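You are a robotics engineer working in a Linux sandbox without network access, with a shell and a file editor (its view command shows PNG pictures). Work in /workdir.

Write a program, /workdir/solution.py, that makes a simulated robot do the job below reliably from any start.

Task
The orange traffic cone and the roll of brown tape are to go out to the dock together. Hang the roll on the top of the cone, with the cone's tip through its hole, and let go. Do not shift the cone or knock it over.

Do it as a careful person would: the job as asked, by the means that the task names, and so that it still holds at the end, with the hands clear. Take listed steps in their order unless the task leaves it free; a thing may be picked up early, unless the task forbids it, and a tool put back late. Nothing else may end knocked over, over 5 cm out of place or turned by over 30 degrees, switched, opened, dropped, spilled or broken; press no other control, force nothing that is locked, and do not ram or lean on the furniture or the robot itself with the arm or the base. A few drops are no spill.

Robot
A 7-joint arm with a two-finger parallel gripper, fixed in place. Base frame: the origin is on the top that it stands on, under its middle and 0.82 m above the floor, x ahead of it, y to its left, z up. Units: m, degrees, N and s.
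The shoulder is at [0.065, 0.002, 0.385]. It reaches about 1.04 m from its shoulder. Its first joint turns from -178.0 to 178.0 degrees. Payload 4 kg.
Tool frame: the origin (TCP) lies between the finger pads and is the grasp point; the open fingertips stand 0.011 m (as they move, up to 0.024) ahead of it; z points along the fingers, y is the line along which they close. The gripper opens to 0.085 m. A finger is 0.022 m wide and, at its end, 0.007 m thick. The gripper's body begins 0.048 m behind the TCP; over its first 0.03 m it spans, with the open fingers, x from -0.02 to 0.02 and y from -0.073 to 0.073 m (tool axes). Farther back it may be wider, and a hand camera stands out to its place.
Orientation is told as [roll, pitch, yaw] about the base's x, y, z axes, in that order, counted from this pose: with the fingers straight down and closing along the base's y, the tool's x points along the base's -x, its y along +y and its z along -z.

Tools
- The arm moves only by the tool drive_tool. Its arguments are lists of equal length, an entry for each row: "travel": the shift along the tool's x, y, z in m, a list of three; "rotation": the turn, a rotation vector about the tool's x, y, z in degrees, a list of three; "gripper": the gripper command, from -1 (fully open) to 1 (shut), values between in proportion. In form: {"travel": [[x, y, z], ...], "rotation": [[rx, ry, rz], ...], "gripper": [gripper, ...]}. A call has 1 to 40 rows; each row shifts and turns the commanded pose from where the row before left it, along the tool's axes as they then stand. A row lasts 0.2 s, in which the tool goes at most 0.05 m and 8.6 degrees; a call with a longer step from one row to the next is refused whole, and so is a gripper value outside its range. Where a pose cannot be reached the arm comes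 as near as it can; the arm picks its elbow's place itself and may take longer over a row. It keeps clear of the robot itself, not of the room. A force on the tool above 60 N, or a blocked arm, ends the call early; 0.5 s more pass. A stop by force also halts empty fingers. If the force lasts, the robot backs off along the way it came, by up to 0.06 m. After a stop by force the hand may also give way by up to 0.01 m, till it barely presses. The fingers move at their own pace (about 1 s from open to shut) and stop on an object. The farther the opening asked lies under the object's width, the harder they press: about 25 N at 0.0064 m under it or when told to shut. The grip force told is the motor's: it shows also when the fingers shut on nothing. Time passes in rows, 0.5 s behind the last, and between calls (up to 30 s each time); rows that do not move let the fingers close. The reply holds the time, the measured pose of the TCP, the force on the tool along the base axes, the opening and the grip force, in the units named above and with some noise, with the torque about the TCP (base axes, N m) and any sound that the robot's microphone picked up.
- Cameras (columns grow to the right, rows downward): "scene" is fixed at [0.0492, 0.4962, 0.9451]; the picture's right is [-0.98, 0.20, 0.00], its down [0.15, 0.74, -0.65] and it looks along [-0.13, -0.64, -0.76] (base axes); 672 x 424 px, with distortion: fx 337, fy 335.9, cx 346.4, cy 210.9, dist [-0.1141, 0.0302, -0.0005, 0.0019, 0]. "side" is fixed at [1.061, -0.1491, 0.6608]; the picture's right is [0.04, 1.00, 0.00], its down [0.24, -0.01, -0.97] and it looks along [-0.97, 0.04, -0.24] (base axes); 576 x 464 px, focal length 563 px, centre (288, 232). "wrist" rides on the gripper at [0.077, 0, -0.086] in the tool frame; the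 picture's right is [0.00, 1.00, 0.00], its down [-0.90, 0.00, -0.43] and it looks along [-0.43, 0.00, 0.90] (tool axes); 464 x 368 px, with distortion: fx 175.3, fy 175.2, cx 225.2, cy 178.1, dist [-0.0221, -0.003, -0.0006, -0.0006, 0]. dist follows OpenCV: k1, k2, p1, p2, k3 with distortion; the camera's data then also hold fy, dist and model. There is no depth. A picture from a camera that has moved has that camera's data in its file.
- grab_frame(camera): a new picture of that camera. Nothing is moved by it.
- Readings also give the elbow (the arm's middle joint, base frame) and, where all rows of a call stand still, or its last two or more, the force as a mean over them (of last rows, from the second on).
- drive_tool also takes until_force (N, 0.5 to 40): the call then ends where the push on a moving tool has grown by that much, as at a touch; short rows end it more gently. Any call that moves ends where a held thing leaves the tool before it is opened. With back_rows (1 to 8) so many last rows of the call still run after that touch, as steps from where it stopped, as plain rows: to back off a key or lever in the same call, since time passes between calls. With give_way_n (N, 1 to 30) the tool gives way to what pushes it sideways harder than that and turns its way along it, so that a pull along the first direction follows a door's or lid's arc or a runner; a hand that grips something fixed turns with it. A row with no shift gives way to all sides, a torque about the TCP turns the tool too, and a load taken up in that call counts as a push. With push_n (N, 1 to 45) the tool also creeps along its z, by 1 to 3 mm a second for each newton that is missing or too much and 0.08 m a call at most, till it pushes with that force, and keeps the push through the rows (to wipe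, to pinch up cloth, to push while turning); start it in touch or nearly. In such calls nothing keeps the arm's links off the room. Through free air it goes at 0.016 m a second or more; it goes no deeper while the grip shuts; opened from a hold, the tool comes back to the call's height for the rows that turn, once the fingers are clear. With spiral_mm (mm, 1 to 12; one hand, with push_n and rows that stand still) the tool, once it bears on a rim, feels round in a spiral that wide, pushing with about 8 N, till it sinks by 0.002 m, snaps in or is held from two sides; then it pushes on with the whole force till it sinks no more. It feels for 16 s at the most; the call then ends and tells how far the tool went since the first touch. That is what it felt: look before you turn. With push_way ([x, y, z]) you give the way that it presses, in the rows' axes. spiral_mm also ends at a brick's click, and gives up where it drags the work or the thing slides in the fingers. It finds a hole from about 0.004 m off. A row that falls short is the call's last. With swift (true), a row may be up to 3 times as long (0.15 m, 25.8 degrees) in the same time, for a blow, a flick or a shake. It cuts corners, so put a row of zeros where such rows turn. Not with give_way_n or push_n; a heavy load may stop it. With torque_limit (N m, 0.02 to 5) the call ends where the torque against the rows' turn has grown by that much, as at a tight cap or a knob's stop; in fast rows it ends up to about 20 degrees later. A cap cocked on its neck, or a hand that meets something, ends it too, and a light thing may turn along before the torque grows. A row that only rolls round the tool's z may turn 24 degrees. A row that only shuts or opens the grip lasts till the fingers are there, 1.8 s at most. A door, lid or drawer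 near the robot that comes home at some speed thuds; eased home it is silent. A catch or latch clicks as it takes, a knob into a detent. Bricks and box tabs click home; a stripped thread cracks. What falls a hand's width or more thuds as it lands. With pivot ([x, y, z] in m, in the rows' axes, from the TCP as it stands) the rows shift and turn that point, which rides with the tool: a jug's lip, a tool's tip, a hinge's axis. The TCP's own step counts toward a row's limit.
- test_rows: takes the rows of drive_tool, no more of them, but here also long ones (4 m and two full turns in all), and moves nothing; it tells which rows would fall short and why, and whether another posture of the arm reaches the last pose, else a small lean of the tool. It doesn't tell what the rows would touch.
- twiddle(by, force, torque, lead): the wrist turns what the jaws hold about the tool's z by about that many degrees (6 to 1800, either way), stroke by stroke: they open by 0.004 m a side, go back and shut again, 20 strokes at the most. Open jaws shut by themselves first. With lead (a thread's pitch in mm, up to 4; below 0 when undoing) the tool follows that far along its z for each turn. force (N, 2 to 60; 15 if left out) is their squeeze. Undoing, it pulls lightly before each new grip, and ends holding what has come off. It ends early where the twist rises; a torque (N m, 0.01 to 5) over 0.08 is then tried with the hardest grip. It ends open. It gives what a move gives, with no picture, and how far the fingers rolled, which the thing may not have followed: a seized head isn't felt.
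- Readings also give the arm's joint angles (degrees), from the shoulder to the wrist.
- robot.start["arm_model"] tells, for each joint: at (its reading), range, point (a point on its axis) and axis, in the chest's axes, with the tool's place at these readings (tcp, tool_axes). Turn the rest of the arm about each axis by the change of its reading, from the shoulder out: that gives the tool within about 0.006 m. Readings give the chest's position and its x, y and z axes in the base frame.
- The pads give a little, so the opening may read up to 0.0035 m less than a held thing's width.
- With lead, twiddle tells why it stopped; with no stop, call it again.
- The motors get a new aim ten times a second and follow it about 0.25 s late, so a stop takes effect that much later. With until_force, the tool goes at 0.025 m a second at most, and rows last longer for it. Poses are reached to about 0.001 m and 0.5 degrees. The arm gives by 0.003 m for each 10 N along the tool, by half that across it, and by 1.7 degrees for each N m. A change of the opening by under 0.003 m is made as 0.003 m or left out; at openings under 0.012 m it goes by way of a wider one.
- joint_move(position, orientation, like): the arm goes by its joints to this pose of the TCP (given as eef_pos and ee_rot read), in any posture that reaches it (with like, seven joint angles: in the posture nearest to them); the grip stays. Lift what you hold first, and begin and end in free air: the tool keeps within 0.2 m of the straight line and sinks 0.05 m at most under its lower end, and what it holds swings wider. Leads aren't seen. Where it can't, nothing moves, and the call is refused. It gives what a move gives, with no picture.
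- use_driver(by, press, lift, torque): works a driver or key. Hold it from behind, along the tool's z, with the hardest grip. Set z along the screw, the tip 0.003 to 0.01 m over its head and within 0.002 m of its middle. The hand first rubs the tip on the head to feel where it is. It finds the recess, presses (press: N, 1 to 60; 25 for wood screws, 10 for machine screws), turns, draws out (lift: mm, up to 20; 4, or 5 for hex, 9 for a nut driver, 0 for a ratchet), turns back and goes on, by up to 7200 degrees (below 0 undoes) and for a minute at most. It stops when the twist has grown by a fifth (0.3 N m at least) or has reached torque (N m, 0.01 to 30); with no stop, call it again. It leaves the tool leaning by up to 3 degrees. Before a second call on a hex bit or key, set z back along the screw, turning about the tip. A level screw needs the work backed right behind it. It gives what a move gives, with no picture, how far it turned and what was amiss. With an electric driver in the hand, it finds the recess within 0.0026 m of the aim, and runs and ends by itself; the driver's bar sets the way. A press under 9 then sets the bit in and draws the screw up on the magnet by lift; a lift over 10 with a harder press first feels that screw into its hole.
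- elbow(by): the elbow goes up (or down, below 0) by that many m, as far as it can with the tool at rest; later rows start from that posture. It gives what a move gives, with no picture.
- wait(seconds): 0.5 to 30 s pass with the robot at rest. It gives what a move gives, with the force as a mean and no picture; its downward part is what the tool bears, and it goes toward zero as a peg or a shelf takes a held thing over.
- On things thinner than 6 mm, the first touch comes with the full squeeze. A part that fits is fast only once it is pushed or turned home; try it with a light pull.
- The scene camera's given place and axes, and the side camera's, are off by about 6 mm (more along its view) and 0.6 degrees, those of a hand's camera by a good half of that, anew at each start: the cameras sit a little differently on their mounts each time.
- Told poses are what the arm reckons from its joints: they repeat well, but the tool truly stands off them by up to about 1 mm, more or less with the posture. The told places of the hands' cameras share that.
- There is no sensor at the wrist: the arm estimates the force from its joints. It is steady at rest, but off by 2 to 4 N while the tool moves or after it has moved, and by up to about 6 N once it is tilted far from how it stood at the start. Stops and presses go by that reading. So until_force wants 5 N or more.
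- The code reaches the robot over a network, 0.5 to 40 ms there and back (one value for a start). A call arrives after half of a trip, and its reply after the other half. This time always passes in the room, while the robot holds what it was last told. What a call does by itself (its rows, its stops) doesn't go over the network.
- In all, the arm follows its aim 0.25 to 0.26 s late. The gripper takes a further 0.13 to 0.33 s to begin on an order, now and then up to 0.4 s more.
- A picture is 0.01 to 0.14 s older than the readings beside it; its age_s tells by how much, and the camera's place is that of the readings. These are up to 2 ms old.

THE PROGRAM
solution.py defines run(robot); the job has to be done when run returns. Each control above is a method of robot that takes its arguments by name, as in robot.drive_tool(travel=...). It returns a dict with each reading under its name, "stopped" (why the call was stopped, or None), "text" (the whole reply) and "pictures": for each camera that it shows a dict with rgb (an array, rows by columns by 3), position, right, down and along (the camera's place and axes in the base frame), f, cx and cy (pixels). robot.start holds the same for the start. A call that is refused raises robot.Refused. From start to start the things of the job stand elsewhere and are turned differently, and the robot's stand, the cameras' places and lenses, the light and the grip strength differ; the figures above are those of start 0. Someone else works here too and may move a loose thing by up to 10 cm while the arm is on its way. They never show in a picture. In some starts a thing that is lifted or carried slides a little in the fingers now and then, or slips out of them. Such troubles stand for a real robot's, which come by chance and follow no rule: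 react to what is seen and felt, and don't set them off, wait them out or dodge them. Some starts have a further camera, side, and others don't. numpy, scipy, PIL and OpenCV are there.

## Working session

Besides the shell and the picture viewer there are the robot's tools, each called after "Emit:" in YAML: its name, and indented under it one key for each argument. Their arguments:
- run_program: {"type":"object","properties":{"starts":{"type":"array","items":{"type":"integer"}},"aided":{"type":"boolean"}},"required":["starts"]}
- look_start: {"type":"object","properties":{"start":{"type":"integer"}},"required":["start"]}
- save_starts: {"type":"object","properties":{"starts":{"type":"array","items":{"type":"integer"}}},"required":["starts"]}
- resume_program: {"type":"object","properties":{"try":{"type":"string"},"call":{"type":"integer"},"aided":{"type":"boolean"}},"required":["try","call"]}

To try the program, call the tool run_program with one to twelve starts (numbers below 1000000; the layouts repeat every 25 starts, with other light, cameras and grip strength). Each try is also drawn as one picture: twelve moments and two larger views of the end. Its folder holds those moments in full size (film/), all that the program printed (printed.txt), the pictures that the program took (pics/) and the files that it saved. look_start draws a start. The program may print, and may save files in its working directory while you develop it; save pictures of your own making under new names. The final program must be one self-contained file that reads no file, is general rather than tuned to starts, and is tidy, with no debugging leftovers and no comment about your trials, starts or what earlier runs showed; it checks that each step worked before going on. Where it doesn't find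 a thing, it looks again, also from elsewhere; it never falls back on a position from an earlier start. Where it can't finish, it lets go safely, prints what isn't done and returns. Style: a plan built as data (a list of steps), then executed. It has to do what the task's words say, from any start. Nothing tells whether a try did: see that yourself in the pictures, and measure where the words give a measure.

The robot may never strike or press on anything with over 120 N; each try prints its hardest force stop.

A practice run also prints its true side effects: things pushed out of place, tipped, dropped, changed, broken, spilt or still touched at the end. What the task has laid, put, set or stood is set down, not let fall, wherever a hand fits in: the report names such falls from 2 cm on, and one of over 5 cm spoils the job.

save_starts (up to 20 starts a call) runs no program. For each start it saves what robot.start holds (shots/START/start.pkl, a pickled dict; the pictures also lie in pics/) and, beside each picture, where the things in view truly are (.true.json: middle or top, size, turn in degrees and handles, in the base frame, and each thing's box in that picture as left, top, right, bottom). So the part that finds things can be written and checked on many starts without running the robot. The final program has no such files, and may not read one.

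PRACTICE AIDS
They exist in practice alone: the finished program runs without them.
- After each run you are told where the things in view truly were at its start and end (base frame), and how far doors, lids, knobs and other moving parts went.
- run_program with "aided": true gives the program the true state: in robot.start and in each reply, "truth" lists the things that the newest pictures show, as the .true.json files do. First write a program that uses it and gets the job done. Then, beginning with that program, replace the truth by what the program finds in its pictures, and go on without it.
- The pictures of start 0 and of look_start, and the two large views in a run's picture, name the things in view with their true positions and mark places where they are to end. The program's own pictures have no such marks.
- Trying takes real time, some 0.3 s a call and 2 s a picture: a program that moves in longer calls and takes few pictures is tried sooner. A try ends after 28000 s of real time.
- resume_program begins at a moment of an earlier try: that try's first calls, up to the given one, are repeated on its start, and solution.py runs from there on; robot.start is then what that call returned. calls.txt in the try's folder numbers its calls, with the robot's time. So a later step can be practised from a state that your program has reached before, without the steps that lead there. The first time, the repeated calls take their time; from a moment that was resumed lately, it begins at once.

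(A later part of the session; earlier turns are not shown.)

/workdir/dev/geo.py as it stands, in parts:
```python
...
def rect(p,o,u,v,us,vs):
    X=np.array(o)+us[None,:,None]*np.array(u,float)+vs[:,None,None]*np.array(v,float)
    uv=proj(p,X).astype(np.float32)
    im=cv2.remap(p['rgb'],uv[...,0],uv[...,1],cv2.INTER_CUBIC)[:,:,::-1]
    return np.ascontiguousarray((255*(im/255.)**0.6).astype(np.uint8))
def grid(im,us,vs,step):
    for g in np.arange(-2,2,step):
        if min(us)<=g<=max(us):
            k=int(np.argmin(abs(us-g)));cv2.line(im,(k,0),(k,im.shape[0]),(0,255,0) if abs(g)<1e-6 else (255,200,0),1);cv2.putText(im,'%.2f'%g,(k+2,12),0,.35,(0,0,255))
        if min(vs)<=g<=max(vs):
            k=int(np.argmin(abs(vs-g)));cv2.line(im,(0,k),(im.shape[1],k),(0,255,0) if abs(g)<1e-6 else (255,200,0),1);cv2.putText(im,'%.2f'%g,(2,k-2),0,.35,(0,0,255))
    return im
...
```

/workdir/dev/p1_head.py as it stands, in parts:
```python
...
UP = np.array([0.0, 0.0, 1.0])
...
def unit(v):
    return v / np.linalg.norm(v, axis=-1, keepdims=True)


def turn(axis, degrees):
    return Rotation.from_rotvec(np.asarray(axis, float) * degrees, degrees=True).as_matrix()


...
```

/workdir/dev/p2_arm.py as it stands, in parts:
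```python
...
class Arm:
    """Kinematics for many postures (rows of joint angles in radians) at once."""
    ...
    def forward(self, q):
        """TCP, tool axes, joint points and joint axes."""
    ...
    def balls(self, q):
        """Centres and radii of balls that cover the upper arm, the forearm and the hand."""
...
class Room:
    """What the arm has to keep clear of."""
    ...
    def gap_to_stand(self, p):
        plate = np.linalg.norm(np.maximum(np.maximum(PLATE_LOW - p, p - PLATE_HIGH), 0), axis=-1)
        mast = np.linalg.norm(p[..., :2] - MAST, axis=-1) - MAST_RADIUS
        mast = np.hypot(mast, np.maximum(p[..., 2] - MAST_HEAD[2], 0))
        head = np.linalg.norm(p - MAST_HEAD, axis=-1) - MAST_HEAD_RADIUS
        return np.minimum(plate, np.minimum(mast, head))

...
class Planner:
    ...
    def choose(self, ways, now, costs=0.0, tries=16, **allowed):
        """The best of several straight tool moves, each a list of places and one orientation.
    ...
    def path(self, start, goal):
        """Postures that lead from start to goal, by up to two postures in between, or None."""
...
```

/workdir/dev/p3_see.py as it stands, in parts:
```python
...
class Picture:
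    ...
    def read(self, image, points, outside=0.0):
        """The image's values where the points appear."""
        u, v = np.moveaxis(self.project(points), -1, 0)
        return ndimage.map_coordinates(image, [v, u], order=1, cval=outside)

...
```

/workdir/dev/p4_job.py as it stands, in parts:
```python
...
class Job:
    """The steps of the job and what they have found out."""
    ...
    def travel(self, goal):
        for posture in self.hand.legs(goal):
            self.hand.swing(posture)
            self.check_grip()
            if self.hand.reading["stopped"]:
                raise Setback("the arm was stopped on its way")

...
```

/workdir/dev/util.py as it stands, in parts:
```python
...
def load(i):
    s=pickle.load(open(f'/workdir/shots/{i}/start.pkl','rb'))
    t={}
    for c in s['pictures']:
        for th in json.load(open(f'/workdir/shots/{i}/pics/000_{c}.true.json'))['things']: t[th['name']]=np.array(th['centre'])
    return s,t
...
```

```bash
cd /workdir && cat dev/p4_job.py dev/hook.py dev/util.py dev/geo.py dev/sheet.py; ls runs; ls shots/0 shots/0/pics
```

```text
# ---------------------------------------------------------------- the job

class Job:
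    """The steps of the job and what they have found out."""

    def __init__(self, robot):
        self.robot = robot
        self.arm = Arm(robot.start)
        self.room = Room(self.arm)
        self.planner = Planner(self.arm, self.room)
        self.hand = Hand(robot, self.arm, self.planner)
        self.fixed_cameras = [name for name in robot.start["pictures"] if name != "wrist"]
        self.camera_shift = np.zeros(3)
        self.roll_axis = UP
        self.grasp = None
        self.toward_hand = None
        self.taken_at = None

        tcp, tool = self.hand.pose
        wrist = Picture(robot.start["pictures"]["wrist"])
        self.camera_place, self.camera_axes = tool.T @ (wrist.position - tcp), wrist.axes @ tool
        self.first_pictures = [wrist] + [Picture(robot.start["pictures"][name]) for name in self.fixed_cameras]

    # -- looking

    def wrist_picture(self):
        tcp, tool = self.hand.pose
        picture = Picture(self.robot.grab_frame(camera="wrist")["pictures"]["wrist"], tool @ self.camera_shift)
        picture.hide_fingers(tcp, tool, self.hand.opening)
        return picture

    def fresh_pictures(self):
        if self.hand.reading is self.robot.start:
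            return list(self.first_pictures)
        return [self.wrist_picture()] + [Picture(self.robot.grab_frame(camera=name)["pictures"][name])
                                         for name in self.fixed_cameras]

    def look_at(self, target, heights, pans=()):
        """Brings the hand camera over a point and returns a picture, and one more for each pan."""
        aim = unit(self.camera_axes[2] - 0.15 * self.camera_axes[1])
        frame = np.column_stack([self.camera_axes[0], np.cross(aim, self.camera_axes[0]), aim])
        ways, costs = [], []
        for height in heights:
            for offset in [np.zeros(3)] + [r * heading(a) for r in (0.12, 0.25, 0.4) for a in range(0, 360, 45)]:
                eye = np.r_[target[:2], height] + offset
                sight = np.linspace(eye, target, 30)[:-3]
                gap = self.room.gap_to_stand(sight).min()
                if self.room.cone is not None:
                    gap = min(gap, self.room.gap_to_cone(sight).min())
                along = unit(target - eye)
                for angle in range(0, 360, 45):
                    right = unit(np.cross(along, heading(angle)))
                    tool = np.column_stack([right, np.cross(along, right), along]) @ frame.T
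                    tcp = eye - tool @ self.camera_place
                    ways.append(([tcp] + [tcp + np.array(pan) @ self.camera_axes[:2] @ tool.T for pan in pans], tool))
                    costs.append(5 * np.linalg.norm(offset) + 40 * max(0.06 - gap, 0) + 2 * abs(height - heights[0]))
        choice = self.planner.choose(ways, self.hand.joints, costs, tries=4)
        if choice is None:
            return []
        self.travel(choice[1])
        pictures = [self.wrist_picture()]
        for place in ways[choice[0]][0][1:]:
            self.hand.glide(place, step=0.03)
            pictures.append(self.wrist_picture())
        return pictures

    def places_around(self):
        """Points all round the stand, the nearest to the hand first."""
        places = [0.55 * heading(angle)[:2] for angle in range(-135, 136, 45)]
        return sorted(places, key=lambda place: np.linalg.norm(place - self.hand.pose[0][:2]))

    def roll_near(self, picture, centre, axis, reach, heights=(0.0,), tilt_doubt=1.0):
        """The roll's centre and axis, if the picture shows it within reach of the given centre."""
        line = np.arange(-reach, reach + 1e-6, 0.003)
        centres = centre + np.stack(np.meshgrid(line, line, heights), -1).reshape(-1, 3)
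        best = centres[np.argmax(roll_scores(picture, centres, axis))]
        centre, axis, share = fit_roll(picture, best, axis, tilt_doubt)
        self.note('roll', centre, axis, share)
        return (centre, axis) if share > 0.28 else None

    def see_lying_roll(self, reach):
        """Updates the roll's place from a new picture; returns how far off the old one was."""
        picture = self.wrist_picture()
        seen = self.roll_near(picture, self.room.roll, self.roll_axis, reach)
        if seen is None:
            raise Setback("the roll is not where it was", resume="find the roll")
        centre, axis = seen
        rise = centre[2] - ROLL_HEIGHT / 2
        if abs(rise) < 0.014 and angle_between(axis, UP) < 5:
            self.camera_shift -= self.hand.pose[1].T @ (rise * UP)
            centre, axis = centre - rise * UP, UP
        moved = np.linalg.norm(centre - self.room.roll)
        self.room.roll, self.roll_axis = centre, axis
        return moved

    def see_held_roll(self, picture):
        """Measures how the roll sits in the fingers."""
        tcp, tool = self.hand.pose
        centre, axis = self.room.load
        seen = self.roll_near(picture, tcp + tool @ centre, tool @ axis, 0.009,
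                              heights=np.arange(-0.018, 0.007, 0.003), tilt_doubt=4.0)
        if seen is None:
            raise Setback("the roll cannot be made out in the fingers", resume="put the roll back")
        self.room.load = tool.T @ (seen[0] - tcp), tool.T @ seen[1]
        return seen

    # -- moving

    def check_grip(self, resume="find the roll"):
        if self.room.load is not None and self.hand.opening < ROLL_WALL / 2:
            self.room.load = None
            raise Setback("the roll slipped out of the fingers", resume=resume)

    def travel(self, goal):
        for posture in self.hand.legs(goal):
            self.hand.swing(posture)
            self.check_grip()
            if self.hand.reading["stopped"]:
                raise Setback("the arm was stopped on its way")

    def grasp_pose(self, outward, side, slant):
        outward = unit(outward - (outward @ self.roll_axis) * self.roll_axis)
        return wall_grasp(self.room.roll, self.roll_axis, outward, side, slant)

    def way_up(self):
        """Shifts that lift the roll, first drawing it out from under the stand's plate if need be."""
        centre = self.room.roll
        away = (centre - np.clip(centre, PLATE_LOW, PLATE_HIGH)) * [1, 1, 0]
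        missing = ROLL_OUTER + 0.012 - np.linalg.norm(away)
        pull = missing * unit(away) if missing > 0 and away.any() and centre[2] < PLATE_LOW[2] else np.zeros(3)
        return [0.007 * UP, 0.007 * UP + pull, HOVER * UP + pull]

    def hanging_pose(self, height, toward_hand, back=0.0):
        """Tool pose that holds the roll on the cone's axis at a height, or that far back from it."""
        centre, axis = self.room.load
        outward = unit(np.cross(np.cross(axis, -centre), axis))
        lean = turn(np.cross(UP, toward_hand), LEAN)
        tool = (lean @ np.column_stack([toward_hand, UP, np.cross(toward_hand, UP)])
                @ np.array([outward, axis, np.cross(outward, axis)]))
        place = np.r_[self.room.cone, height] + OFF_CENTRE * toward_hand - back * unit(tool[:, 0] * [1, 1, 0])
        return place - tool @ centre, tool

    # -- steps

    def find_cone(self):
        self.room.cone = None
        pictures = self.fresh_pictures()
        targets = [place for _, place in best_places(cone_scores, pictures)[:1]] + self.places_around()
        for target in [None] + targets:
            if target is not None:
                pictures += self.look_at(np.r_[target, 0.2], heights=(0.72, 0.8))
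            for score, place in best_places(cone_scores, pictures)[:1]:
                if score > 0.7:
                    self.room.cone = place
                    return
        raise Setback("the cone is nowhere to be seen")

    def find_roll(self):
        self.room.roll = None
        self.hand.set_opening(FULL_OPENING)

        def flat(picture, places):
            return roll_scores(picture, np.c_[places, np.full(len(places), ROLL_HEIGHT / 2)], UP)

        targets = [place for score, place in best_places(flat, self.fresh_pictures())[:2] if score > 0.4]
        for target in targets + self.places_around():
            pictures = self.look_at(np.r_[target, 0.0], heights=(0.6, 0.52, 0.68), pans=PANS)
            for score, place in (best_places(flat, pictures)[:1] if pictures else []):
                self.note('survey', score, place)
                if score > 0.6 * np.sqrt(len(pictures)):
                    self.room.roll, self.roll_axis = np.r_[place, ROLL_HEIGHT / 2], UP
                    return
        raise Setback("the roll is nowhere to be seen")

    def reach_over_roll(self):
        grasps = [(outward, side, slant) for slant in SLANTS for side in (1, -1)
                  for outward in spokes(self.roll_axis, 24) if outward[2] > -0.3]
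        shifts = [height * self.roll_axis for height in np.linspace(HOVER, 0, 3)] + self.way_up()[1:]
        poses = [self.grasp_pose(*grasp) for grasp in grasps]
        choice = self.planner.choose([(tcp + np.array(shifts), tool) for tcp, tool in poses], self.hand.joints,
                                     [0.1 * abs(slant - SLANTS[0]) for _, _, slant in grasps], at_bench=True)
        if choice is None:
            raise Setback("the roll is out of reach", resume="find the roll")
        self.grasp = grasps[choice[0]]
        self.note('grasp', *self.grasp, self.planner.last, np.degrees(choice[1]))
        self.hand.set_opening(APPROACH_OPENING)
        self.travel(choice[1])
        if self.see_lying_roll(reach=0.15) > 0.03:
            raise Setback("the roll lies elsewhere than planned for")

    def straddle_wall(self):
        for height, options in ((0.035, {}), (0.0, {"until_force": 8, "step": 0.005})):
            tcp, tool = self.grasp_pose(*self.grasp)
            stopped = self.hand.glide(tcp + height * self.roll_axis, tool, **options)
            try:
                if stopped or self.see_lying_roll(reach=0.12 if height else 0.012) > 0.01:
                    raise Setback("the fingers did not come down on both sides of the wall", "reach over the roll")
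            except Setback:
                self.hand.glide(tcp + HOVER * self.roll_axis, tool)
                raise
        self.hand.glide(*self.grasp_pose(*self.grasp))

    def grip_wall(self):
        self.hand.set_opening(0.0)
        tcp, tool = self.hand.pose
        if not ROLL_WALL - 0.004 < self.hand.opening < ROLL_WALL + 0.010:
            self.hand.set_opening(APPROACH_OPENING)
            self.hand.glide(tcp + HOVER * self.roll_axis)
            raise Setback("the fingers did not shut on the wall", resume="reach over the roll")
        self.room.load = tool.T @ (self.room.roll - tcp), tool.T @ self.roll_axis
        self.taken_at = tcp, tool

    def lift_roll(self):
        for shift in self.way_up():
            if np.linalg.norm(self.taken_at[0] + shift - self.hand.pose[0]) > 0.003:
                self.hand.glide(self.taken_at[0] + shift, step=0.012)
                self.check_grip()
        self.see_held_roll(self.wrist_picture())

    def carry_to_cone(self):
        headings = [heading(angle) for angle in range(0, 360, 10)]
        stations = [(VIEW_HEIGHT, VIEW_BACK), (VIEW_HEIGHT, VIEW_BACK / 2), (ABOVE_HEIGHT, 0),
                    (RELEASE_HEIGHT, 0), (VIEW_HEIGHT, 0)]
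        ways = [([self.hanging_pose(height, toward, back)[0] for height, back in stations],
                 self.hanging_pose(VIEW_HEIGHT, toward)[1]) for toward in headings]
        choice = self.planner.choose(ways, self.hand.joints, tries=40, at_cone=True)
        if choice is None:
            raise Setback("the cone's tip is out of reach", resume="put the roll back")
        self.toward_hand = headings[choice[0]]
        self.note('place', self.toward_hand, self.planner.last, np.degrees(choice[1]))
        self.travel(choice[1])

    def sight_cone(self):
        picture = self.wrist_picture()
        roll = self.see_held_roll(picture)
        line = np.arange(-0.15, 0.15, 0.004)
        places = self.room.cone + np.stack(np.meshgrid(line, line), -1).reshape(-1, 2)
        scores = cone_scores(picture, places)
        place, agreeing = fit_cone(picture, places[np.argmax(scores)], (0.016, 0.008, 0.004, 0.002), roll)
        self.note('cone', scores.max(), places[np.argmax(scores)], place, agreeing, fit_cone.last)
        if agreeing < 30:
            raise Setback("the cone is not where it was", resume="find the cone again")
        moved, self.room.cone = np.linalg.norm(place - self.room.cone), place
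        if moved > 0.04:
            raise Setback("the cone stands elsewhere than planned for", resume="carry the roll to the cone")

    def line_up(self):
        for height in (ABOVE_HEIGHT, ENTERED_HEIGHT):
            if height == ABOVE_HEIGHT:
                self.hand.glide(*self.hanging_pose(VIEW_HEIGHT - 0.01, self.toward_hand))
            stopped = self.hand.glide(*self.hanging_pose(height, self.toward_hand), step=0.005, until_force=7)
            self.check_grip(resume="draw the hand back")
            picture = self.wrist_picture()
            place, agreeing = fit_cone(picture, self.room.cone, (0.005, 0.003, 0.002), self.see_held_roll(picture))
            self.note('cone', place, agreeing, fit_cone.last)
            if stopped or agreeing < 15:
                self.hand.glide(*self.hanging_pose(VIEW_HEIGHT, self.toward_hand))
                raise Setback("the tip is not in line with the hole", resume="carry the roll to the cone")
            self.room.cone = place
            self.hand.glide(*self.hanging_pose(height, self.toward_hand))

    def lower_roll(self):
        tcp, tool = self.hanging_pose(RELEASE_HEIGHT, self.toward_hand)
        self.hand.glide(tcp, tool, step=0.003, until_force=7)
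        self.check_grip(resume="draw the hand back")
        self.note('lowered', self.hand.pose[0] - tcp, self.hand.reading['ft_force'], self.hand.reading['stopped'], peek=True)
        if self.hand.pose[0][2] - tcp[2] > 0.005:
            self.hand.glide(*self.hanging_pose(VIEW_HEIGHT, self.toward_hand))
            raise Setback("the roll caught on the tip", resume="carry the roll to the cone")

    def let_go(self):
        self.hand.set_opening(self.hand.opening + 0.004)
        self.room.load = None
        self.note('open', self.hand.reading['ft_force'], self.hand.opening, peek=True)

    def draw_back(self):
        leaning = turn(np.cross(UP, self.toward_hand), LEAN) @ UP
        self.hand.glide(self.hand.pose[0] + 0.025 * leaning + 0.001 * self.toward_hand, step=0.005)
        self.hand.glide(self.hand.pose[0] + 0.07 * UP)

    def check_result(self):
        seat = np.r_[self.room.cone, SEAT_HEIGHT]
        picture = self.wrist_picture()
        seen = self.roll_near(picture, seat, UP, 0.009, heights=np.arange(-0.006, 0.02, 0.003), tilt_doubt=4.0)
        if seen is None or np.linalg.norm(seen[0] - seat) > 0.012:
            raise Setback("the roll does not hang on the cone", resume="find the roll")


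PLAN = [
    ("find the cone", Job.find_cone),
    ("find the roll", Job.find_roll),
    ("reach over the roll", Job.reach_over_roll),
    ("straddle its wall", Job.straddle_wall),
    ("grip the wall", Job.grip_wall),
    ("lift the roll", Job.lift_roll),
    ("carry the roll to the cone", Job.carry_to_cone),
    ("sight the cone's tip", Job.sight_cone),
    ("bring the hole over the tip", Job.line_up),
    ("lower the roll", Job.lower_roll),
    ("let go", Job.let_go),
    ("draw the hand back", Job.draw_back),
    ("check the result", Job.check_result),
]


def run(robot):
    job = Job(robot)
    names = [name for name, _ in PLAN]
    index, setbacks = 0, 0
    while index < len(PLAN):
        name, step = PLAN[index]
        try:
            step(job)
            index += 1
        except (Setback, robot.Refused) as setback:
            print(f"{name}: {setback}")
            setbacks += 1
            resume = getattr(setback, "resume", None) or name
            if setbacks > 5 or resume not in names:
                print("Not done: the roll does not hang on the cone.")
                return
            index = names.index(resume)
    print("Done: the roll hangs on the cone.")


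# ---- development hooks
import json as _json
np.set_printoptions(precision=4, suppress=True, linewidth=200)
class _Spy:
    def __init__(s, robot):
        s._r = robot; s.start = robot.start; s.Refused = robot.Refused; s.T = {}; s.log = []; s.last = robot.start; s.n = 0
        s.take(robot.start)
    def take(s, r):
        for t in r.get('truth') or []: s.T[t['name']] = t
    def __getattr__(s, name):
        f = getattr(s._r, name)
        def call(**k):
            try: r = f(**k); s.n += 1
            except s.Refused:
                print('   REFUSED', name, s.last['eef_pos'], s.last['joint angles'], '->', {a: np.round(b, 3).tolist() for a, b in k.items()}); raise
            if name == 'joint_move':
                d = np.abs(np.array(k['like']) - r['joint angles']).max(); dt = r['time_s'] - s.last['time_s']
                if d > 6: print('   OFF', s.n, np.round(k['like']), r['joint angles'], 'from', s.last['joint angles'])
            if name == 'grab_frame':
                s.take(r); s.log.append(dict(taken=r.get('taken'), cam=k['camera'], truth=r.get('truth'), reading={a: s.last[a] for a in ('eef_pos', 'ee_rot', 'grip_width', 'joint angles')}, step=_Spy.step))
                _json.dump(s.log, open('piclog.json', 'w'), default=str)
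            else:
                s.last = r
                extra = [l for l in r['text'].split('\n') if l.split(':')[0] not in r and l.strip()] + ['%s: %s' % (a, r[a]) for a in r if 'sound' in a or 'hear' in a]
                if extra: print('   !', s.n, name, r.get('time_s'), r.get('eef_pos'), r.get('grip_width'), ' / '.join(extra)[:200])
            return r
        return call
def _note(self, tag, *a, peek=False):
    s = self.robot
    if peek and s.T: s.grab_frame(camera='wrist')
    out = [np.round(x, 4) if not isinstance(x, (str, type(None))) else x for x in a]
    tr = ''
    if 'tape roll' in s.T and 'traffic cone' in s.T:
        r, c = np.array(s.T['tape roll']['centre']), np.array(s.T['traffic cone']['centre'])
        if tag == 'roll': tr = 'ERR %s tilt %.0f/%s true %s' % ((1e3 * (a[0] - r)).round(1), angle_between(a[1], UP), s.T['tape roll']['tilt'], r); out = [out[2], 'w', self.hand.opening]
        elif tag == 'cone': tr = 'ERR %s' % (1e3 * (a[-3] - c[:2])).round(1)
        elif peek: tr = 'roll-cone %s z %s tilt %s cone %s %s' % ((1e3 * (r - c)[:2]).round(), r[2], s.T['tape roll']['tilt'], c[:2], s.T['traffic cone']['tilt'])
    elif tag == 'roll': out = [out[0], round(float(angle_between(a[1], UP))), out[2], 'w', self.hand.opening]
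    print('  ', s.n, tag, *out, tr)
Job.note = _note
def _wrap(name, f):
    def g(job):
        _Spy.step = name; return f(job)
    return g
for _i, _s in enumerate(PLAN): PLAN[_i] = (_s[0], _wrap(_s[0], _s[1])) + tuple(_s[2:])
_Spy.step = ''
_run = run
def run(robot): _run(_Spy(robot))
import pickle,json,numpy as np,cv2
def load(i):
    s=pickle.load(open(f'/workdir/shots/{i}/start.pkl','rb'))
    t={}
    for c in s['pictures']:
        for th in json.load(open(f'/workdir/shots/{i}/pics/000_{c}.true.json'))['things']: t[th['name']]=np.array(th['centre'])
    return s,t
def proj(p,X):
    X=np.asarray(X,float)-p['position']
    z=X@p['along'];x=X@p['right']/z;y=X@p['down']/z
    if 'dist' in p:
        k1,k2,p1,p2,k3=p['dist'];r=x*x+y*y;g=1+k1*r+k2*r*r+k3*r**3
        x,y=x*g+2*p1*x*y+p2*(r+2*x*x),y*g+p1*(r+2*y*y)+2*p2*x*y
    return np.stack([p['f']*x+p['cx'],p.get('fy',p['f'])*y+p['cy']],-1)
def pic(path):
    p=json.load(open(path.replace('.png','.json')))
    p={k:(np.array(v) if isinstance(v,list) else v) for k,v in p.items()}
    p['rgb']=cv2.imread(path)[:,:,::-1].copy();return p
from util import *
def rect(p,o,u,v,us,vs):
    X=np.array(o)+us[None,:,None]*np.array(u,float)+vs[:,None,None]*np.array(v,float)
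    uv=proj(p,X).astype(np.float32)
    im=cv2.remap(p['rgb'],uv[...,0],uv[...,1],cv2.INTER_CUBIC)[:,:,::-1]
    return np.ascontiguousarray((255*(im/255.)**0.6).astype(np.uint8))
def grid(im,us,vs,step):
    for g in np.arange(-2,2,step):
        if min(us)<=g<=max(us):
            k=int(np.argmin(abs(us-g)));cv2.line(im,(k,0),(k,im.shape[0]),(0,255,0) if abs(g)<1e-6 else (255,200,0),1);cv2.putText(im,'%.2f'%g,(k+2,12),0,.35,(0,0,255))
        if min(vs)<=g<=max(vs):
            k=int(np.argmin(abs(vs-g)));cv2.line(im,(0,k),(im.shape[1],k),(0,255,0) if abs(g)<1e-6 else (255,200,0),1);cv2.putText(im,'%.2f'%g,(2,k-2),0,.35,(0,0,255))
    return im
if __name__=='__main__':
    o=[]
    vs=np.arange(0.35,-0.05,-0.0007);us=np.arange(-.15,.15,.0007)
    s,t=load(13);o.append(grid(rect(s['pictures']['side'],s['eef_pos'],[0,1,0],[0,0,1],us,vs),us,vs,.05))
    s,t=load(12);o.append(grid(rect(s['pictures']['side'],s['eef_pos'],[1,0,0],[0,0,1],us,vs),us,vs,.05))
    s,t=load(18);o.append(grid(rect(s['pictures']['scene'],s['eef_pos'],[1,0,0],[0,0,1],us,vs),us,vs,.05))
    a=np.hstack(o);o=[]
    vs=np.arange(0.3,-0.3,-0.0014);us=np.arange(-.3,.3,.0014)
    for i in (0,11,13):
        s,t=load(i);o.append(grid(rect(s['pictures']['scene'],[0,0,.1],[1,0,0],[0,1,0],us,vs),us,vs,.1))
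    b=np.hstack(o);w=min(a.shape[1],b.shape[1])
    cv2.imwrite('/tmp/a.png',np.vstack([a[:,:w],b[:,:w]]))
import sys,cv2,numpy as np
out,cols,scale=sys.argv[1],int(sys.argv[2]),float(sys.argv[3])
ims=[]
for f in sys.argv[4:]:
    im=cv2.imread(f);h=int(368*scale);w=int(464*scale);s=min(h/im.shape[0],w/im.shape[1])
    im=cv2.resize(im,None,fx=s,fy=s,interpolation=cv2.INTER_CUBIC if s>1 else cv2.INTER_AREA);T=np.zeros((h,w,3),np.uint8);T[:im.shape[0],:im.shape[1]]=im[:h,:w]
    cv2.putText(T,'/'.join(f.split('/')[-3::2])[:-4],(4,14),0,.45,(0,255,255));ims.append(T)
while len(ims)%cols: ims.append(ims[0]*0)
cv2.imwrite(out,np.vstack([np.hstack(ims[i:i+cols]) for i in range(0,len(ims),cols)]))
003_start1
004_start1
005_start1
006_start0
006_start1
006_start15
007_start11
007_start12
007_start13
007_start25
007_start4
007_start6
008_start6
shots/0:
pics
start.pkl

shots/0/pics:
000_scene.json
000_scene.png
000_scene.true.json
000_side.json
000_side.png
000_side.true.json
000_wrist.json
000_wrist.png
000_wrist.true.json
```

```bash
cd /workdir && python3 dev/sheet.py /tmp/a.png 3 1.3 shots/13/pics/000_{scene,side,wrist}.png shots/11/pics/000_{scene,side,wrist}.png 2>&1; ls shots/*/pics/000_side.png | wc -l; ls runs/007_start13 runs/007_start13/pics runs/007_start13/film; cat runs/007_start13/printed.txt; cat shots/13/pics/000_scene.true.json
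```

```text
35
runs/007_start13:
calls.txt
film
film.png
piclog.json
pics
printed.txt
solution.py

runs/007_start13/film:
00_0s.png
01_2s.png
02_9s.png
03_14s.png
04_22s.png
05_27s.png
06_27s.png
07_32s.png
08_38s.png
09_43s.png
10_49s.png
11_52s.png

runs/007_start13/pics:
000_scene.json
000_scene.png
000_side.json
000_side.png
000_wrist.json
000_wrist.png
002_wrist.json
002_wrist.png
003_scene.json
003_scene.png
004_side.json
004_side.png
009_wrist.json
009_wrist.png
012_wrist.json
012_wrist.png
014_wrist.json
014_wrist.png
019_wrist.json
019_wrist.png
021_wrist.json
021_wrist.png
027_wrist.json
027_wrist.png
042_wrist.json
042_wrist.png
   OFF 5 [-12.   2.   6.  76.  -5. 104. 138.] [-6.1, 2.0, 12.6, 76.5, -5.4, 104.1, 138.7] from [34.7, 3.5, 3.6, 68.0, -0.2, 108.5, 148.8]
   OFF 6 [-59.   1.   9.  85. -10. 100. 128.] [-31.4, 0.1, 36.6, 85.5, -10.0, 99.5, 127.8] from [-6.1, 2.0, 12.6, 76.5, -5.4, 104.1, 138.7]
   OFF 7 [-106.   -0.   11.   93.  -15.   95.  117.] [-78.4, -1.4, 38.3, 93.7, -14.5, 95.0, 116.5] from [-31.4, 0.1, 36.6, 85.5, -10.0, 99.5, 127.8]
   12 survey 1.5408 [ 0.056 -0.287] 
   12 grasp [ 0.9488 -0.3158 -0.    ] 1 30.0 [ 0.0915 15.1234  0.2616] [-101.5675   44.4516  -14.9336  104.2602    0.4457   60.6969  159.3953] 
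   16 roll 0.7333 w 0.0484 ERR [ 1.  -0.7  4.8] tilt 0/0 true [ 0.054 -0.286  0.024]
   18 roll 0.7333 w 0.0484 ERR [ 0.8 -0.7 -0. ] tilt 0/0 true [ 0.054 -0.286  0.024]
straddle its wall: the fingers did not come down on both sides of the wall
   20 grasp [ 0.8348 -0.5506  0.    ] 1 30.0 [ 0.0915 22.9902  0.0257] [-109.9005   44.7732  -18.916   105.1205   -1.6982   58.0833  150.9159] 
   23 roll 0.7222 w 0.0484 ERR [ 0.9 -0.8  0.1] tilt 0/0 true [ 0.054 -0.286  0.024]
straddle its wall: the fingers did not come down on both sides of the wall
   25 grasp [ 0.6638 -0.7479  0.    ] 1 30.0 [ 0.0915 25.3018  0.0269] [-114.2052   43.5801  -16.9199  107.4849   -8.422    54.2832  147.2681] 
reach over the roll: the arm was stopped on its way
   27 grasp [ 0.6638 -0.7479  0.    ] 1 30.0 [ 0.0915 32.5766  0.0318] [-119.25     45.168   -24.6877  107.2788   -2.2752   53.7813  140.9689] 
reach over the roll: the arm was stopped on its way
   29 grasp [ 0.6638 -0.7479  0.    ] 1 30.0 [ 0.0915 37.4318  0.035 ] [-122.5859   46.5832  -30.002   107.1449    2.1893   53.7559  136.4086] 
   OFF 31 [-123.   47.  -30.  107.    2.   54.  136.] [-117.3, 44.9, -23.9, 106.3, -3.5, 55.3, 144.1] from [-117.1, 44.8, -23.6, 106.3, -3.8, 55.4, 144.5]
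reach over the roll: the arm was stopped on its way
   31 grasp [ 0.8348 -0.5506  0.    ] 1 30.0 [ 0.0915 28.4535  0.022 ] [-113.791    46.108   -25.0683  104.9266    2.9336   58.1227  146.0872] 
   34 roll 0.7111 w 0.0484 ERR [ 0.9 -0.8 -0.1] tilt 0/0 true [ 0.054 -0.286  0.024]
straddle its wall: the fingers did not come down on both sides of the wall
Not done: the roll does not hang on the cone.
{"time_s": 0.0, "things": [{"name": "tape roll", "centre": [0.054, -0.286, 0.024], "size": [0.111, 0.111, 0.048], "yaw": 69.0, "tilt": 0, "foot_top_z": [0.0, 0.048], "box": [292, 323, 336, 371]}, {"name": "traffic cone", "centre": [0.417, 0.311, 0.23], "size": [0.27, 0.27, 0.46], "yaw": 110.0, "tilt": 0, "foot_top_z": [0.0, 0.46], "box": [308, 76, 386, 211]}]}
```

View /tmp/a.png

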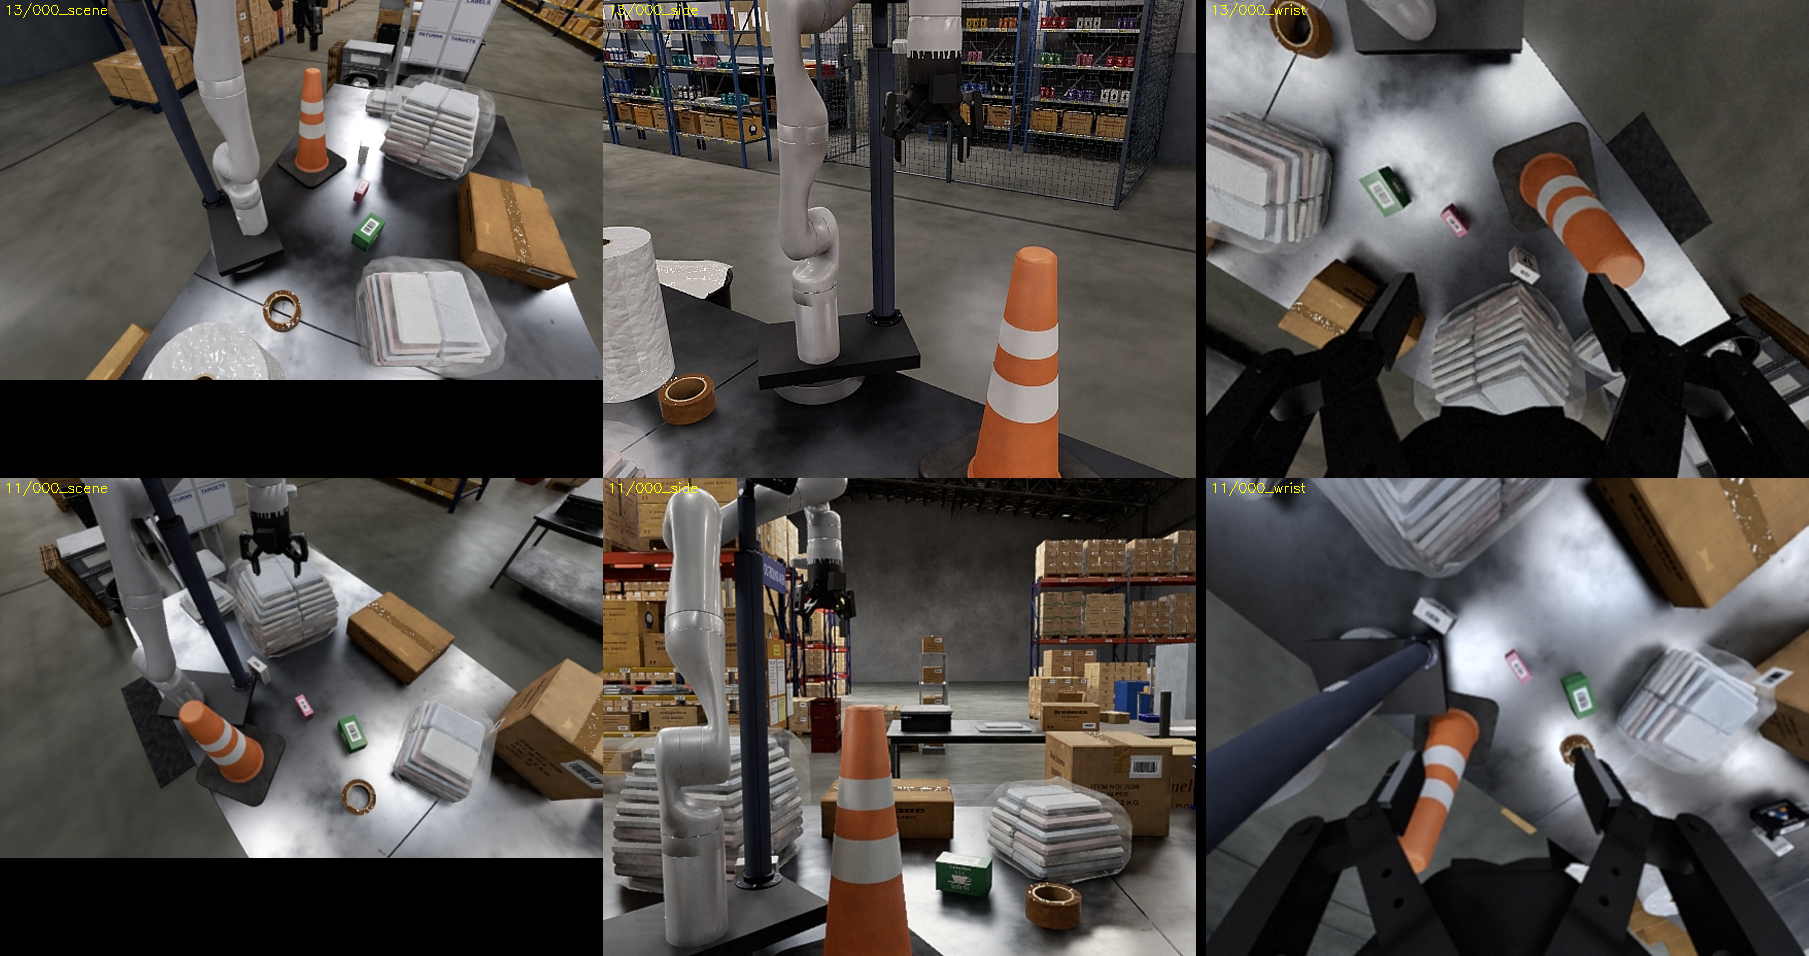

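```bash
cd /workdir && cat runs/007_start11/printed.txt | cut -c1-330; ls runs/007_start11/film; cat runs/007_start11/calls.txt | cut -c1-300; python3 - <<'E'
import sys; sys.path.insert(0,'dev')
from util import *
for i in range(25):
    s,t=load(i)
    p=s['pictures']
    print(i, np.round(s['eef_pos'],2), np.round(s['joint angles']), 'roll',t.get('tape roll')[:2],'cone',t['traffic cone'][:2],'scene',np.round(p['scene']['position'],2),'side',np.round(p['side']['position'],2))
E
```

```text
   REFUSED joint_move [-0.089, 0.3655, 0.5951] [154.5, 22.2, 76.6, 57.1, -24.0, 115.4, 90.3] -> {'position': [-0.049, 0.357, 0.55], 'orientation': [-27.994, 28.807, -58.856], 'like': [117.946, 1.367, 44.557, 92.015, -40.047, 91.2, 55.784]}
find the roll: it found no way there; nothing moved
   REFUSED joint_move [-0.089, 0.3655, 0.5951] [154.5, 22.2, 76.6, 57.1, -24.0, 115.4, 90.3] -> {'position': [-0.093, 0.372, 0.549], 'orientation': [-27.424, 36.152, -55.499], 'like': [104.852, 0.966, 25.723, 95.48, -44.937, 83.16, 59.927]}
find the roll: it found no way there; nothing moved
   REFUSED joint_move [-0.089, 0.3655, 0.5951] [154.5, 22.2, 76.6, 57.1, -24.0, 115.4, 90.3] -> {'position': [-0.062, 0.36, 0.587], 'orientation': [-27.017, 42.932, -50.649], 'like': [109.749, 0.007, 39.701, 93.032, -48.98, 92.615, 70.311]}
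find the roll: it found no way there; nothing moved
   REFUSED joint_move [-0.089, 0.3655, 0.5951] [154.5, 22.2, 76.6, 57.1, -24.0, 115.4, 90.3] -> {'position': [-0.065, 0.389, 0.601], 'orientation': [-10.295, 27.169, -41.534], 'like': [142.44, 5.433, 63.602, 74.784, -33.622, 96.41, 56.072]}
find the roll: it found no way there; nothing moved
   REFUSED joint_move [-0.089, 0.3655, 0.5951] [154.5, 22.2, 76.6, 57.1, -24.0, 115.4, 90.3] -> {'position': [-0.08, 0.37, 0.585], 'orientation': [-20.449, 35.449, -51.805], 'like': [119.916, -2.198, 37.806, 88.946, -38.16, 84.954, 53.566]}
find the roll: it found no way there; nothing moved
   REFUSED joint_move [-0.089, 0.3655, 0.5951] [154.5, 22.2, 76.6, 57.1, -24.0, 115.4, 90.3] -> {'position': [0.016, 0.327, 0.625], 'orientation': [14.219, 38.422, -16.008], 'like': [118.593, -16.717, 38.392, 90.196, -25.097, 82.993, 78.109]}
find the roll: it found no way there; nothing moved
Not done: the roll does not hang on the cone.
00_0s.png
01_2s.png
02_2s.png
03_4s.png
04_7s.png
05_7s.png
06_11s.png
07_11s.png
08_14s.png
09_17s.png
10_17s.png
11_18s.png
1 1.5 s drive_tool
2 1.5 s grab_frame
3 1.5 s grab_frame
4 1.5 s grab_frame
5 4.3 s drive_tool
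6 4.3 s grab_frame
7 4.3 s grab_frame
8 4.3 s grab_frame
9 7.4 s drive_tool
10 7.4 s grab_frame
11 7.4 s grab_frame
12 7.5 s grab_frame
13 10.7 s drive_tool
14 10.7 s grab_frame
15 10.7 s grab_frame
16 10.7 s grab_frame
17 13.8 s drive_tool
18 13.8 s grab_frame
19 13.8 s grab_frame
20 13.9 s grab_frame
21 16.6 s drive_tool
22 16.6 s grab_frame
23 16.6 s grab_frame
24 16.7 s grab_frame
0 [ 0.38 -0.01  0.59] [109. -23.  74.  71.  24. 114. 154.] roll [0.036 0.255] cone [ 0.131 -0.396] scene [0.05 0.5  0.95] side [ 1.06 -0.15  0.66]
1 [0.37 0.09 0.6 ] [122. -14.  85.  70.  15. 110. 148.] roll [0.705 0.32 ] cone [ 0.353 -0.006] scene [0.4  0.65 0.79] side [-0.16  0.79  0.62]
2 [0.23 0.3  0.64] [ 66.   9.   6.  54.  -1. 118. 120.] roll [0.677 0.129] cone [0.329 0.021] scene [0.4  0.5  0.94] side [ 0.82 -0.68  0.71]
3 [0.27 0.26 0.59] [ 55.   5.   4.  66.  -0. 109. 129.] roll [0.677 0.156] cone [ 0.374 -0.002] scene [0.4  0.5  0.79] side [ 1.04 -0.56  0.59]
4 [ 0.21 -0.31  0.59] [ -39.    6.   31.   65.   -4.  109. -112.] roll [-0.004 -0.366] cone [0.317 0.167] scene [ 0.4  -0.65  0.95] side [1.07 0.07 0.65]
5 [0.37 0.05 0.6 ] [121. -23.  75.  70.  24. 114. 143.] roll [0.73 0.12] cone [0.306 0.017] scene [0.4  0.65 0.79] side [ 1.31 -0.23  0.63]
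6 [ 0.37 -0.04  0.63] [  51.    6.   70.   63.   -6.  115. -164.] roll [ 0.557 -0.461] cone [ 0.407 -0.161] scene [ 0.05 -0.65  0.79] side [ 0.77 -1.06  0.63]
7 [0.38 0.   0.6 ] [112. -23.  74.  71.  24. 114. 151.] roll [0.729 0.052] cone [0.436 0.107] scene [ 0.4  -0.65  0.79] side [1.03 0.81 0.64]
8 [ 0.36 -0.11  0.6 ] [  -3.    2.   19.   69.   -1.  108. -158.] roll [0.751 0.138] cone [0.408 0.057] scene [0.22 0.5  0.79] side [-0.19  0.54  0.74]
9 [0.38 0.02 0.6 ] [115. -22.  75.  71.  23. 113. 148.] roll [0.688 0.095] cone [0.332 0.04 ] scene [ 0.4  -0.65  0.79] side [-0.13  0.73  0.63]
10 [0.18 0.33 0.6 ] [ 75.   7.   7.  64.  -1. 109. 111.] roll [0.704 0.195] cone [0.319 0.12 ] scene [ 0.4  -0.5   0.79] side [1.19 1.05 0.85]
11 [-0.09  0.37  0.6 ] [154.  22.  77.  57. -24. 115.  90.] roll [0.309 0.643] cone [0.223 0.215] scene [0.4  0.5  0.94] side [ 0.88 -0.32  0.53]
12 [ 0.31 -0.22  0.59] [ -16.    4.   29.   68.   -2.  109. -136.] roll [0.87  0.104] cone [0.535 0.126] scene [ 0.4  -0.5   0.79] side [0.66 0.93 0.56]
13 [0.34 0.17 0.6 ] [ 35.   4.   4.  68.  -0. 108. 149.] roll [ 0.054 -0.286] cone [0.417 0.311] scene [ 0.05 -0.5   0.79] side [ 1.1  -0.05  0.78]
14 [ 0.35 -0.13  0.6 ] [  -7.    3.   18.   69.   -1.  108. -154.] roll [0.784 0.219] cone [0.349 0.033] scene [0.4  0.49 0.78] side [0.82 0.89 0.72]
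15 [0.38 0.02 0.6 ] [114. -22.  74.  71.  24. 114. 149.] roll [0.894 0.09 ] cone [0.503 0.128] scene [ 0.22 -0.65  0.95] side [-0.15  1.11  0.73]
16 [0.35 0.13 0.6 ] [ 24.   3.  -0.  68.   0. 108. 155.] roll [0.619 0.176] cone [0.277 0.17 ] scene [0.22 0.5  0.94] side [-0.26  0.8   0.57]
17 [ 0.36 -0.11  0.59] [   8.    2.   31.   70.   -1.  108. -158.] roll [0.845 0.083] cone [0.388 0.018] scene [0.22 0.5  0.79] side [0.02 0.79 0.61]
18 [0.37 0.09 0.6 ] [122. -14.  85.  70.  15. 110. 148.] roll [0.753 0.252] cone [0.431 0.052] scene [0.22 0.5  0.79] side [0.02 0.84 0.58]
19 [0.29 0.36 0.6 ] [ 60.  18.   5.  49.  -2. 113. 124.] roll [0.658 0.049] cone [0.321 0.105] scene [ 0.4  -0.5   0.79] side [ 0.68 -0.72  0.63]
20 [0.34 0.15 0.59] [ 29.   3.   1.  68.  -0. 108. 152.] roll [0.71  0.174] cone [0.299 0.098] scene [0.22 0.65 0.79] side [-0.02  0.87  0.68]
21 [0.33 0.18 0.6 ] [ 38.   4.   4.  68.  -0. 108. 146.] roll [0.686 0.205] cone [0.408 0.058] scene [0.22 0.65 0.79] side [ 1.28 -0.19  0.58]
22 [0.28 0.26 0.59] [ 53.   5.   4.  66.  -0. 109. 131.] roll [0.636 0.06 ] cone [0.338 0.04 ] scene [ 0.4  -0.5   0.95] side [0.34 1.21 0.84]
23 [0.27 0.27 0.6 ] [ 58.   5.   6.  66.  -1. 109. 129.] roll [0.782 0.216] cone [0.333 0.019] scene [ 0.4  -0.5   0.79] side [ 0.91 -0.74  0.64]
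24 [ 0.35 -0.13  0.63] [   8.    4.   37.   62.   -3.  115. -153.] roll [0.741 0.131] cone [0.281 0.093] scene [0.4  0.5  0.79] side [1.1  0.71 0.54]
```

View /workdir/runs/007_start11/film.png

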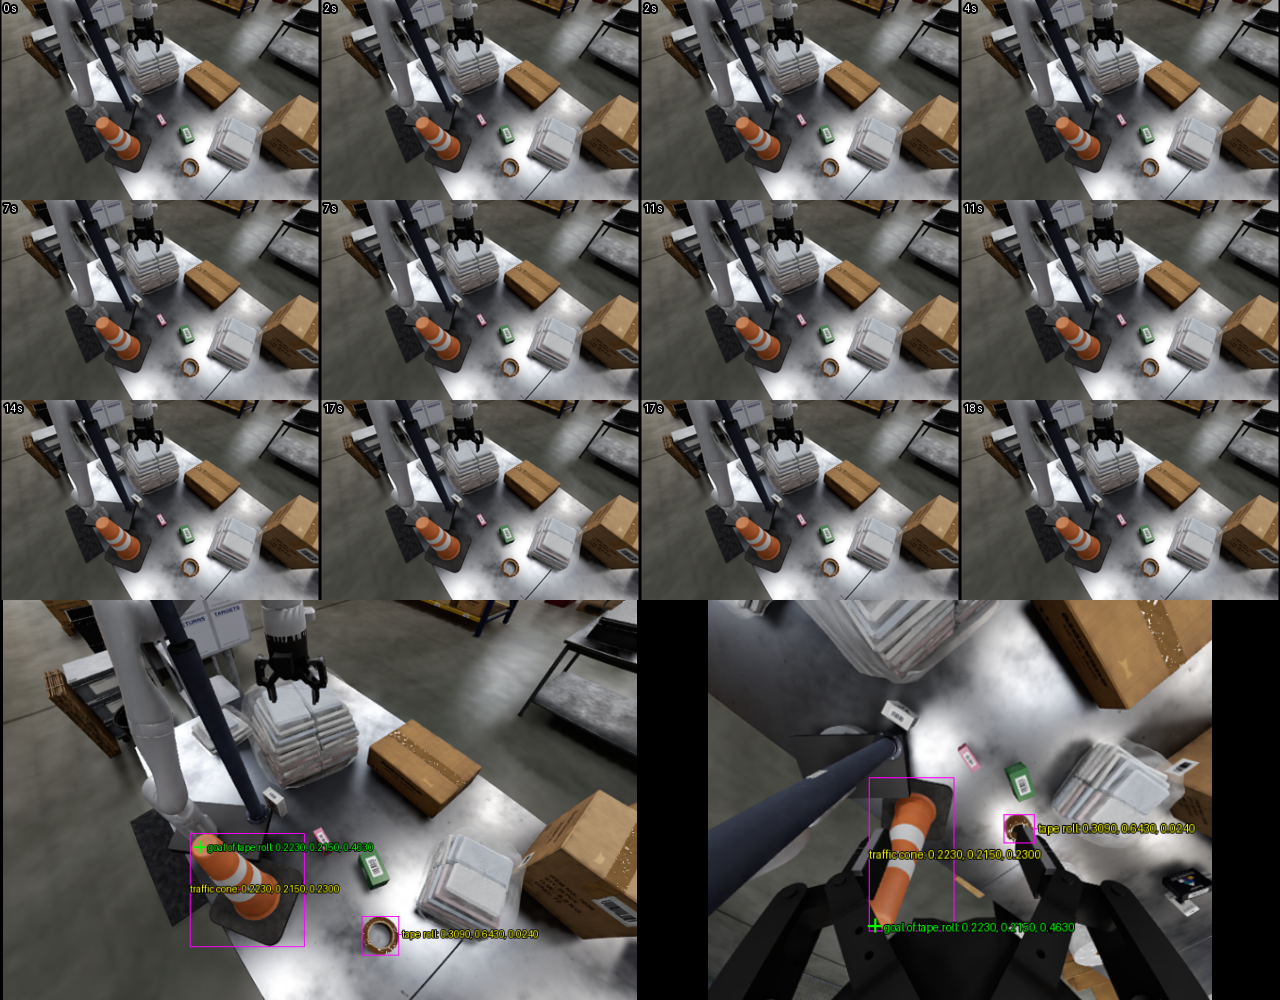

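```bash
cd /workdir && cat > /tmp/q.py <<'E'
import sys; sys.path.insert(0,'dev')
from util import *
src=''.join(open('dev/'+f).read() for f in ('p1_head.py','p2_arm.py','p3_see.py','p4_job.py'))
exec(src)
np.set_printoptions(precision=3,suppress=True)
s,t=load(11)
arm=Arm(s); room=Room(arm)
tcp,tool,pts,ax=arm.forward(np.radians(s['joint angles']))
print(pts[0], s['elbow'])
c,r,_,_=arm.balls(np.radians(s['joint angles'])[None])
print(room.gap_to_stand(c)[0]-r)
print(np.degrees(arm.low),np.degrees(arm.high))
E
python3 /tmp/q.py; cat dev/x3.py; cat dev/build.sh
```

```text
[[ 0.06   0.     0.256]
 [ 0.062  0.005  0.385]
 [-0.007  0.045  0.58 ]
 [-0.084  0.08   0.772]
 [-0.089  0.27   0.859]
 [-0.089  0.365  0.905]
 [-0.089  0.365  0.737]] [-0.084, 0.0797, 0.772]
[ 0.085  0.065  0.047  0.03   0.015  0.004 -0.003 -0.034 -0.053 -0.046
 -0.011  0.005  0.027  0.056  0.082  0.115  0.118  0.118  0.163  0.136
  0.177  0.132  0.176  0.097  0.173  0.11   0.17   0.127]
[-175. -126. -175.    2. -175. -117. -175.] [175. 126. 175. 145. 175. 117. 175.]

def run(robot):
    h=Hand(robot,None,None);h.command=1-2*APPROACH_OPENING/FULL_OPENING
    def truth(tag,cams=('wrist',)):
        T={}
        for c in cams:
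            r=robot.grab_frame(camera=c)
            T.update({t['name']:t for t in r['truth']})
        r=h.reading;p,R=h.pose;t=T['tape roll']
        print(tag,r['time_s'],r['eef_pos'],'F',r['ft_force'],'w',r['grip_width'],r['gripper_force'],(r['stopped'] or '')[:30],t['centre'],t['tilt'],'inhand',(R.T@(np.array(t['centre'])-p)*1e3).round(1))
    truth('start')
    h.glide(h.pose[0]-UP*DEEP)
    h.set_opening(0);truth('shut')
    for k in range(9):
        h.glide(h.pose[0]+UP*.012,step=.012);truth('up')
cd /workdir/dev; cat p1_head.py p2_arm.py p3_see.py p4_job.py hook.py > ../solution.py; python3 -c "import ast;ast.parse(open('../solution.py').read())"
```

```bash
cd /workdir && cat > dev/x4.py <<'E'

def run(robot):
    job=Job(robot); h=job.hand
    job.room.cone=np.array([0.353,-0.006])
    def look(eye,target):
        along=unit(np.array(target,float)-eye); 
        frame = np.column_stack([job.camera_axes[0], job.camera_axes[1], job.camera_axes[2]])
        ways=[]
        for a in (0,30,-30,60,-60,90,-90,180):
            right=turn(along,a)@unit(np.cross(along,UP))
            tool=np.column_stack([right,np.cross(along,right),along])@frame.T
            ways.append(([eye-tool@job.camera_place],tool))
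        c=job.planner.choose(ways,h.joints,np.arange(8)*.3,tries=200)
        print(c)
        if c is None: return
        try: job.travel(c[1])
        except Exception as e: print(e); return
        robot.grab_frame(camera='wrist')
    look(np.array([0.25,0.45,0.75]),[-0.055,0.17,0.75])
    look(np.array([0.0,0.50,0.75]),[-0.055,0.17,0.75])
    look(np.array([0.30,0.25,0.70]),[-0.055,0.17,0.75])
E
cd dev; cat p1_head.py p2_arm.py p3_see.py p4_job.py x4.py > ../solution.py; cd ..; python3 - <<'E'
import sys; sys.path.insert(0,'dev')
from geo import *
o=[]
vs=np.arange(1.2,0.0,-0.002);us=np.arange(-.25,.25,.002)
for i in (0,2,3,4,5,11,13,16,18,19,21,23,24):
    s,t=load(i);p=s['pictures']['side']
    d=np.array([-0.055,0.17,0])-p['position'];d[2]=0;d/=np.linalg.norm(d);u=np.cross(d,[0,0,1])
    im=grid(rect(p,[-0.055,0.17,0],u,[0,0,1],us,vs),us,vs,.2);cv2.putText(im,str(i),(5,40),0,.7,(0,255,255));o.append(im)
o.append(o[0]*0)
cv2.imwrite('/tmp/a.png',np.vstack([np.hstack(o[:7]),np.hstack(o[7:])]))
E
```

```text
(no output)
```

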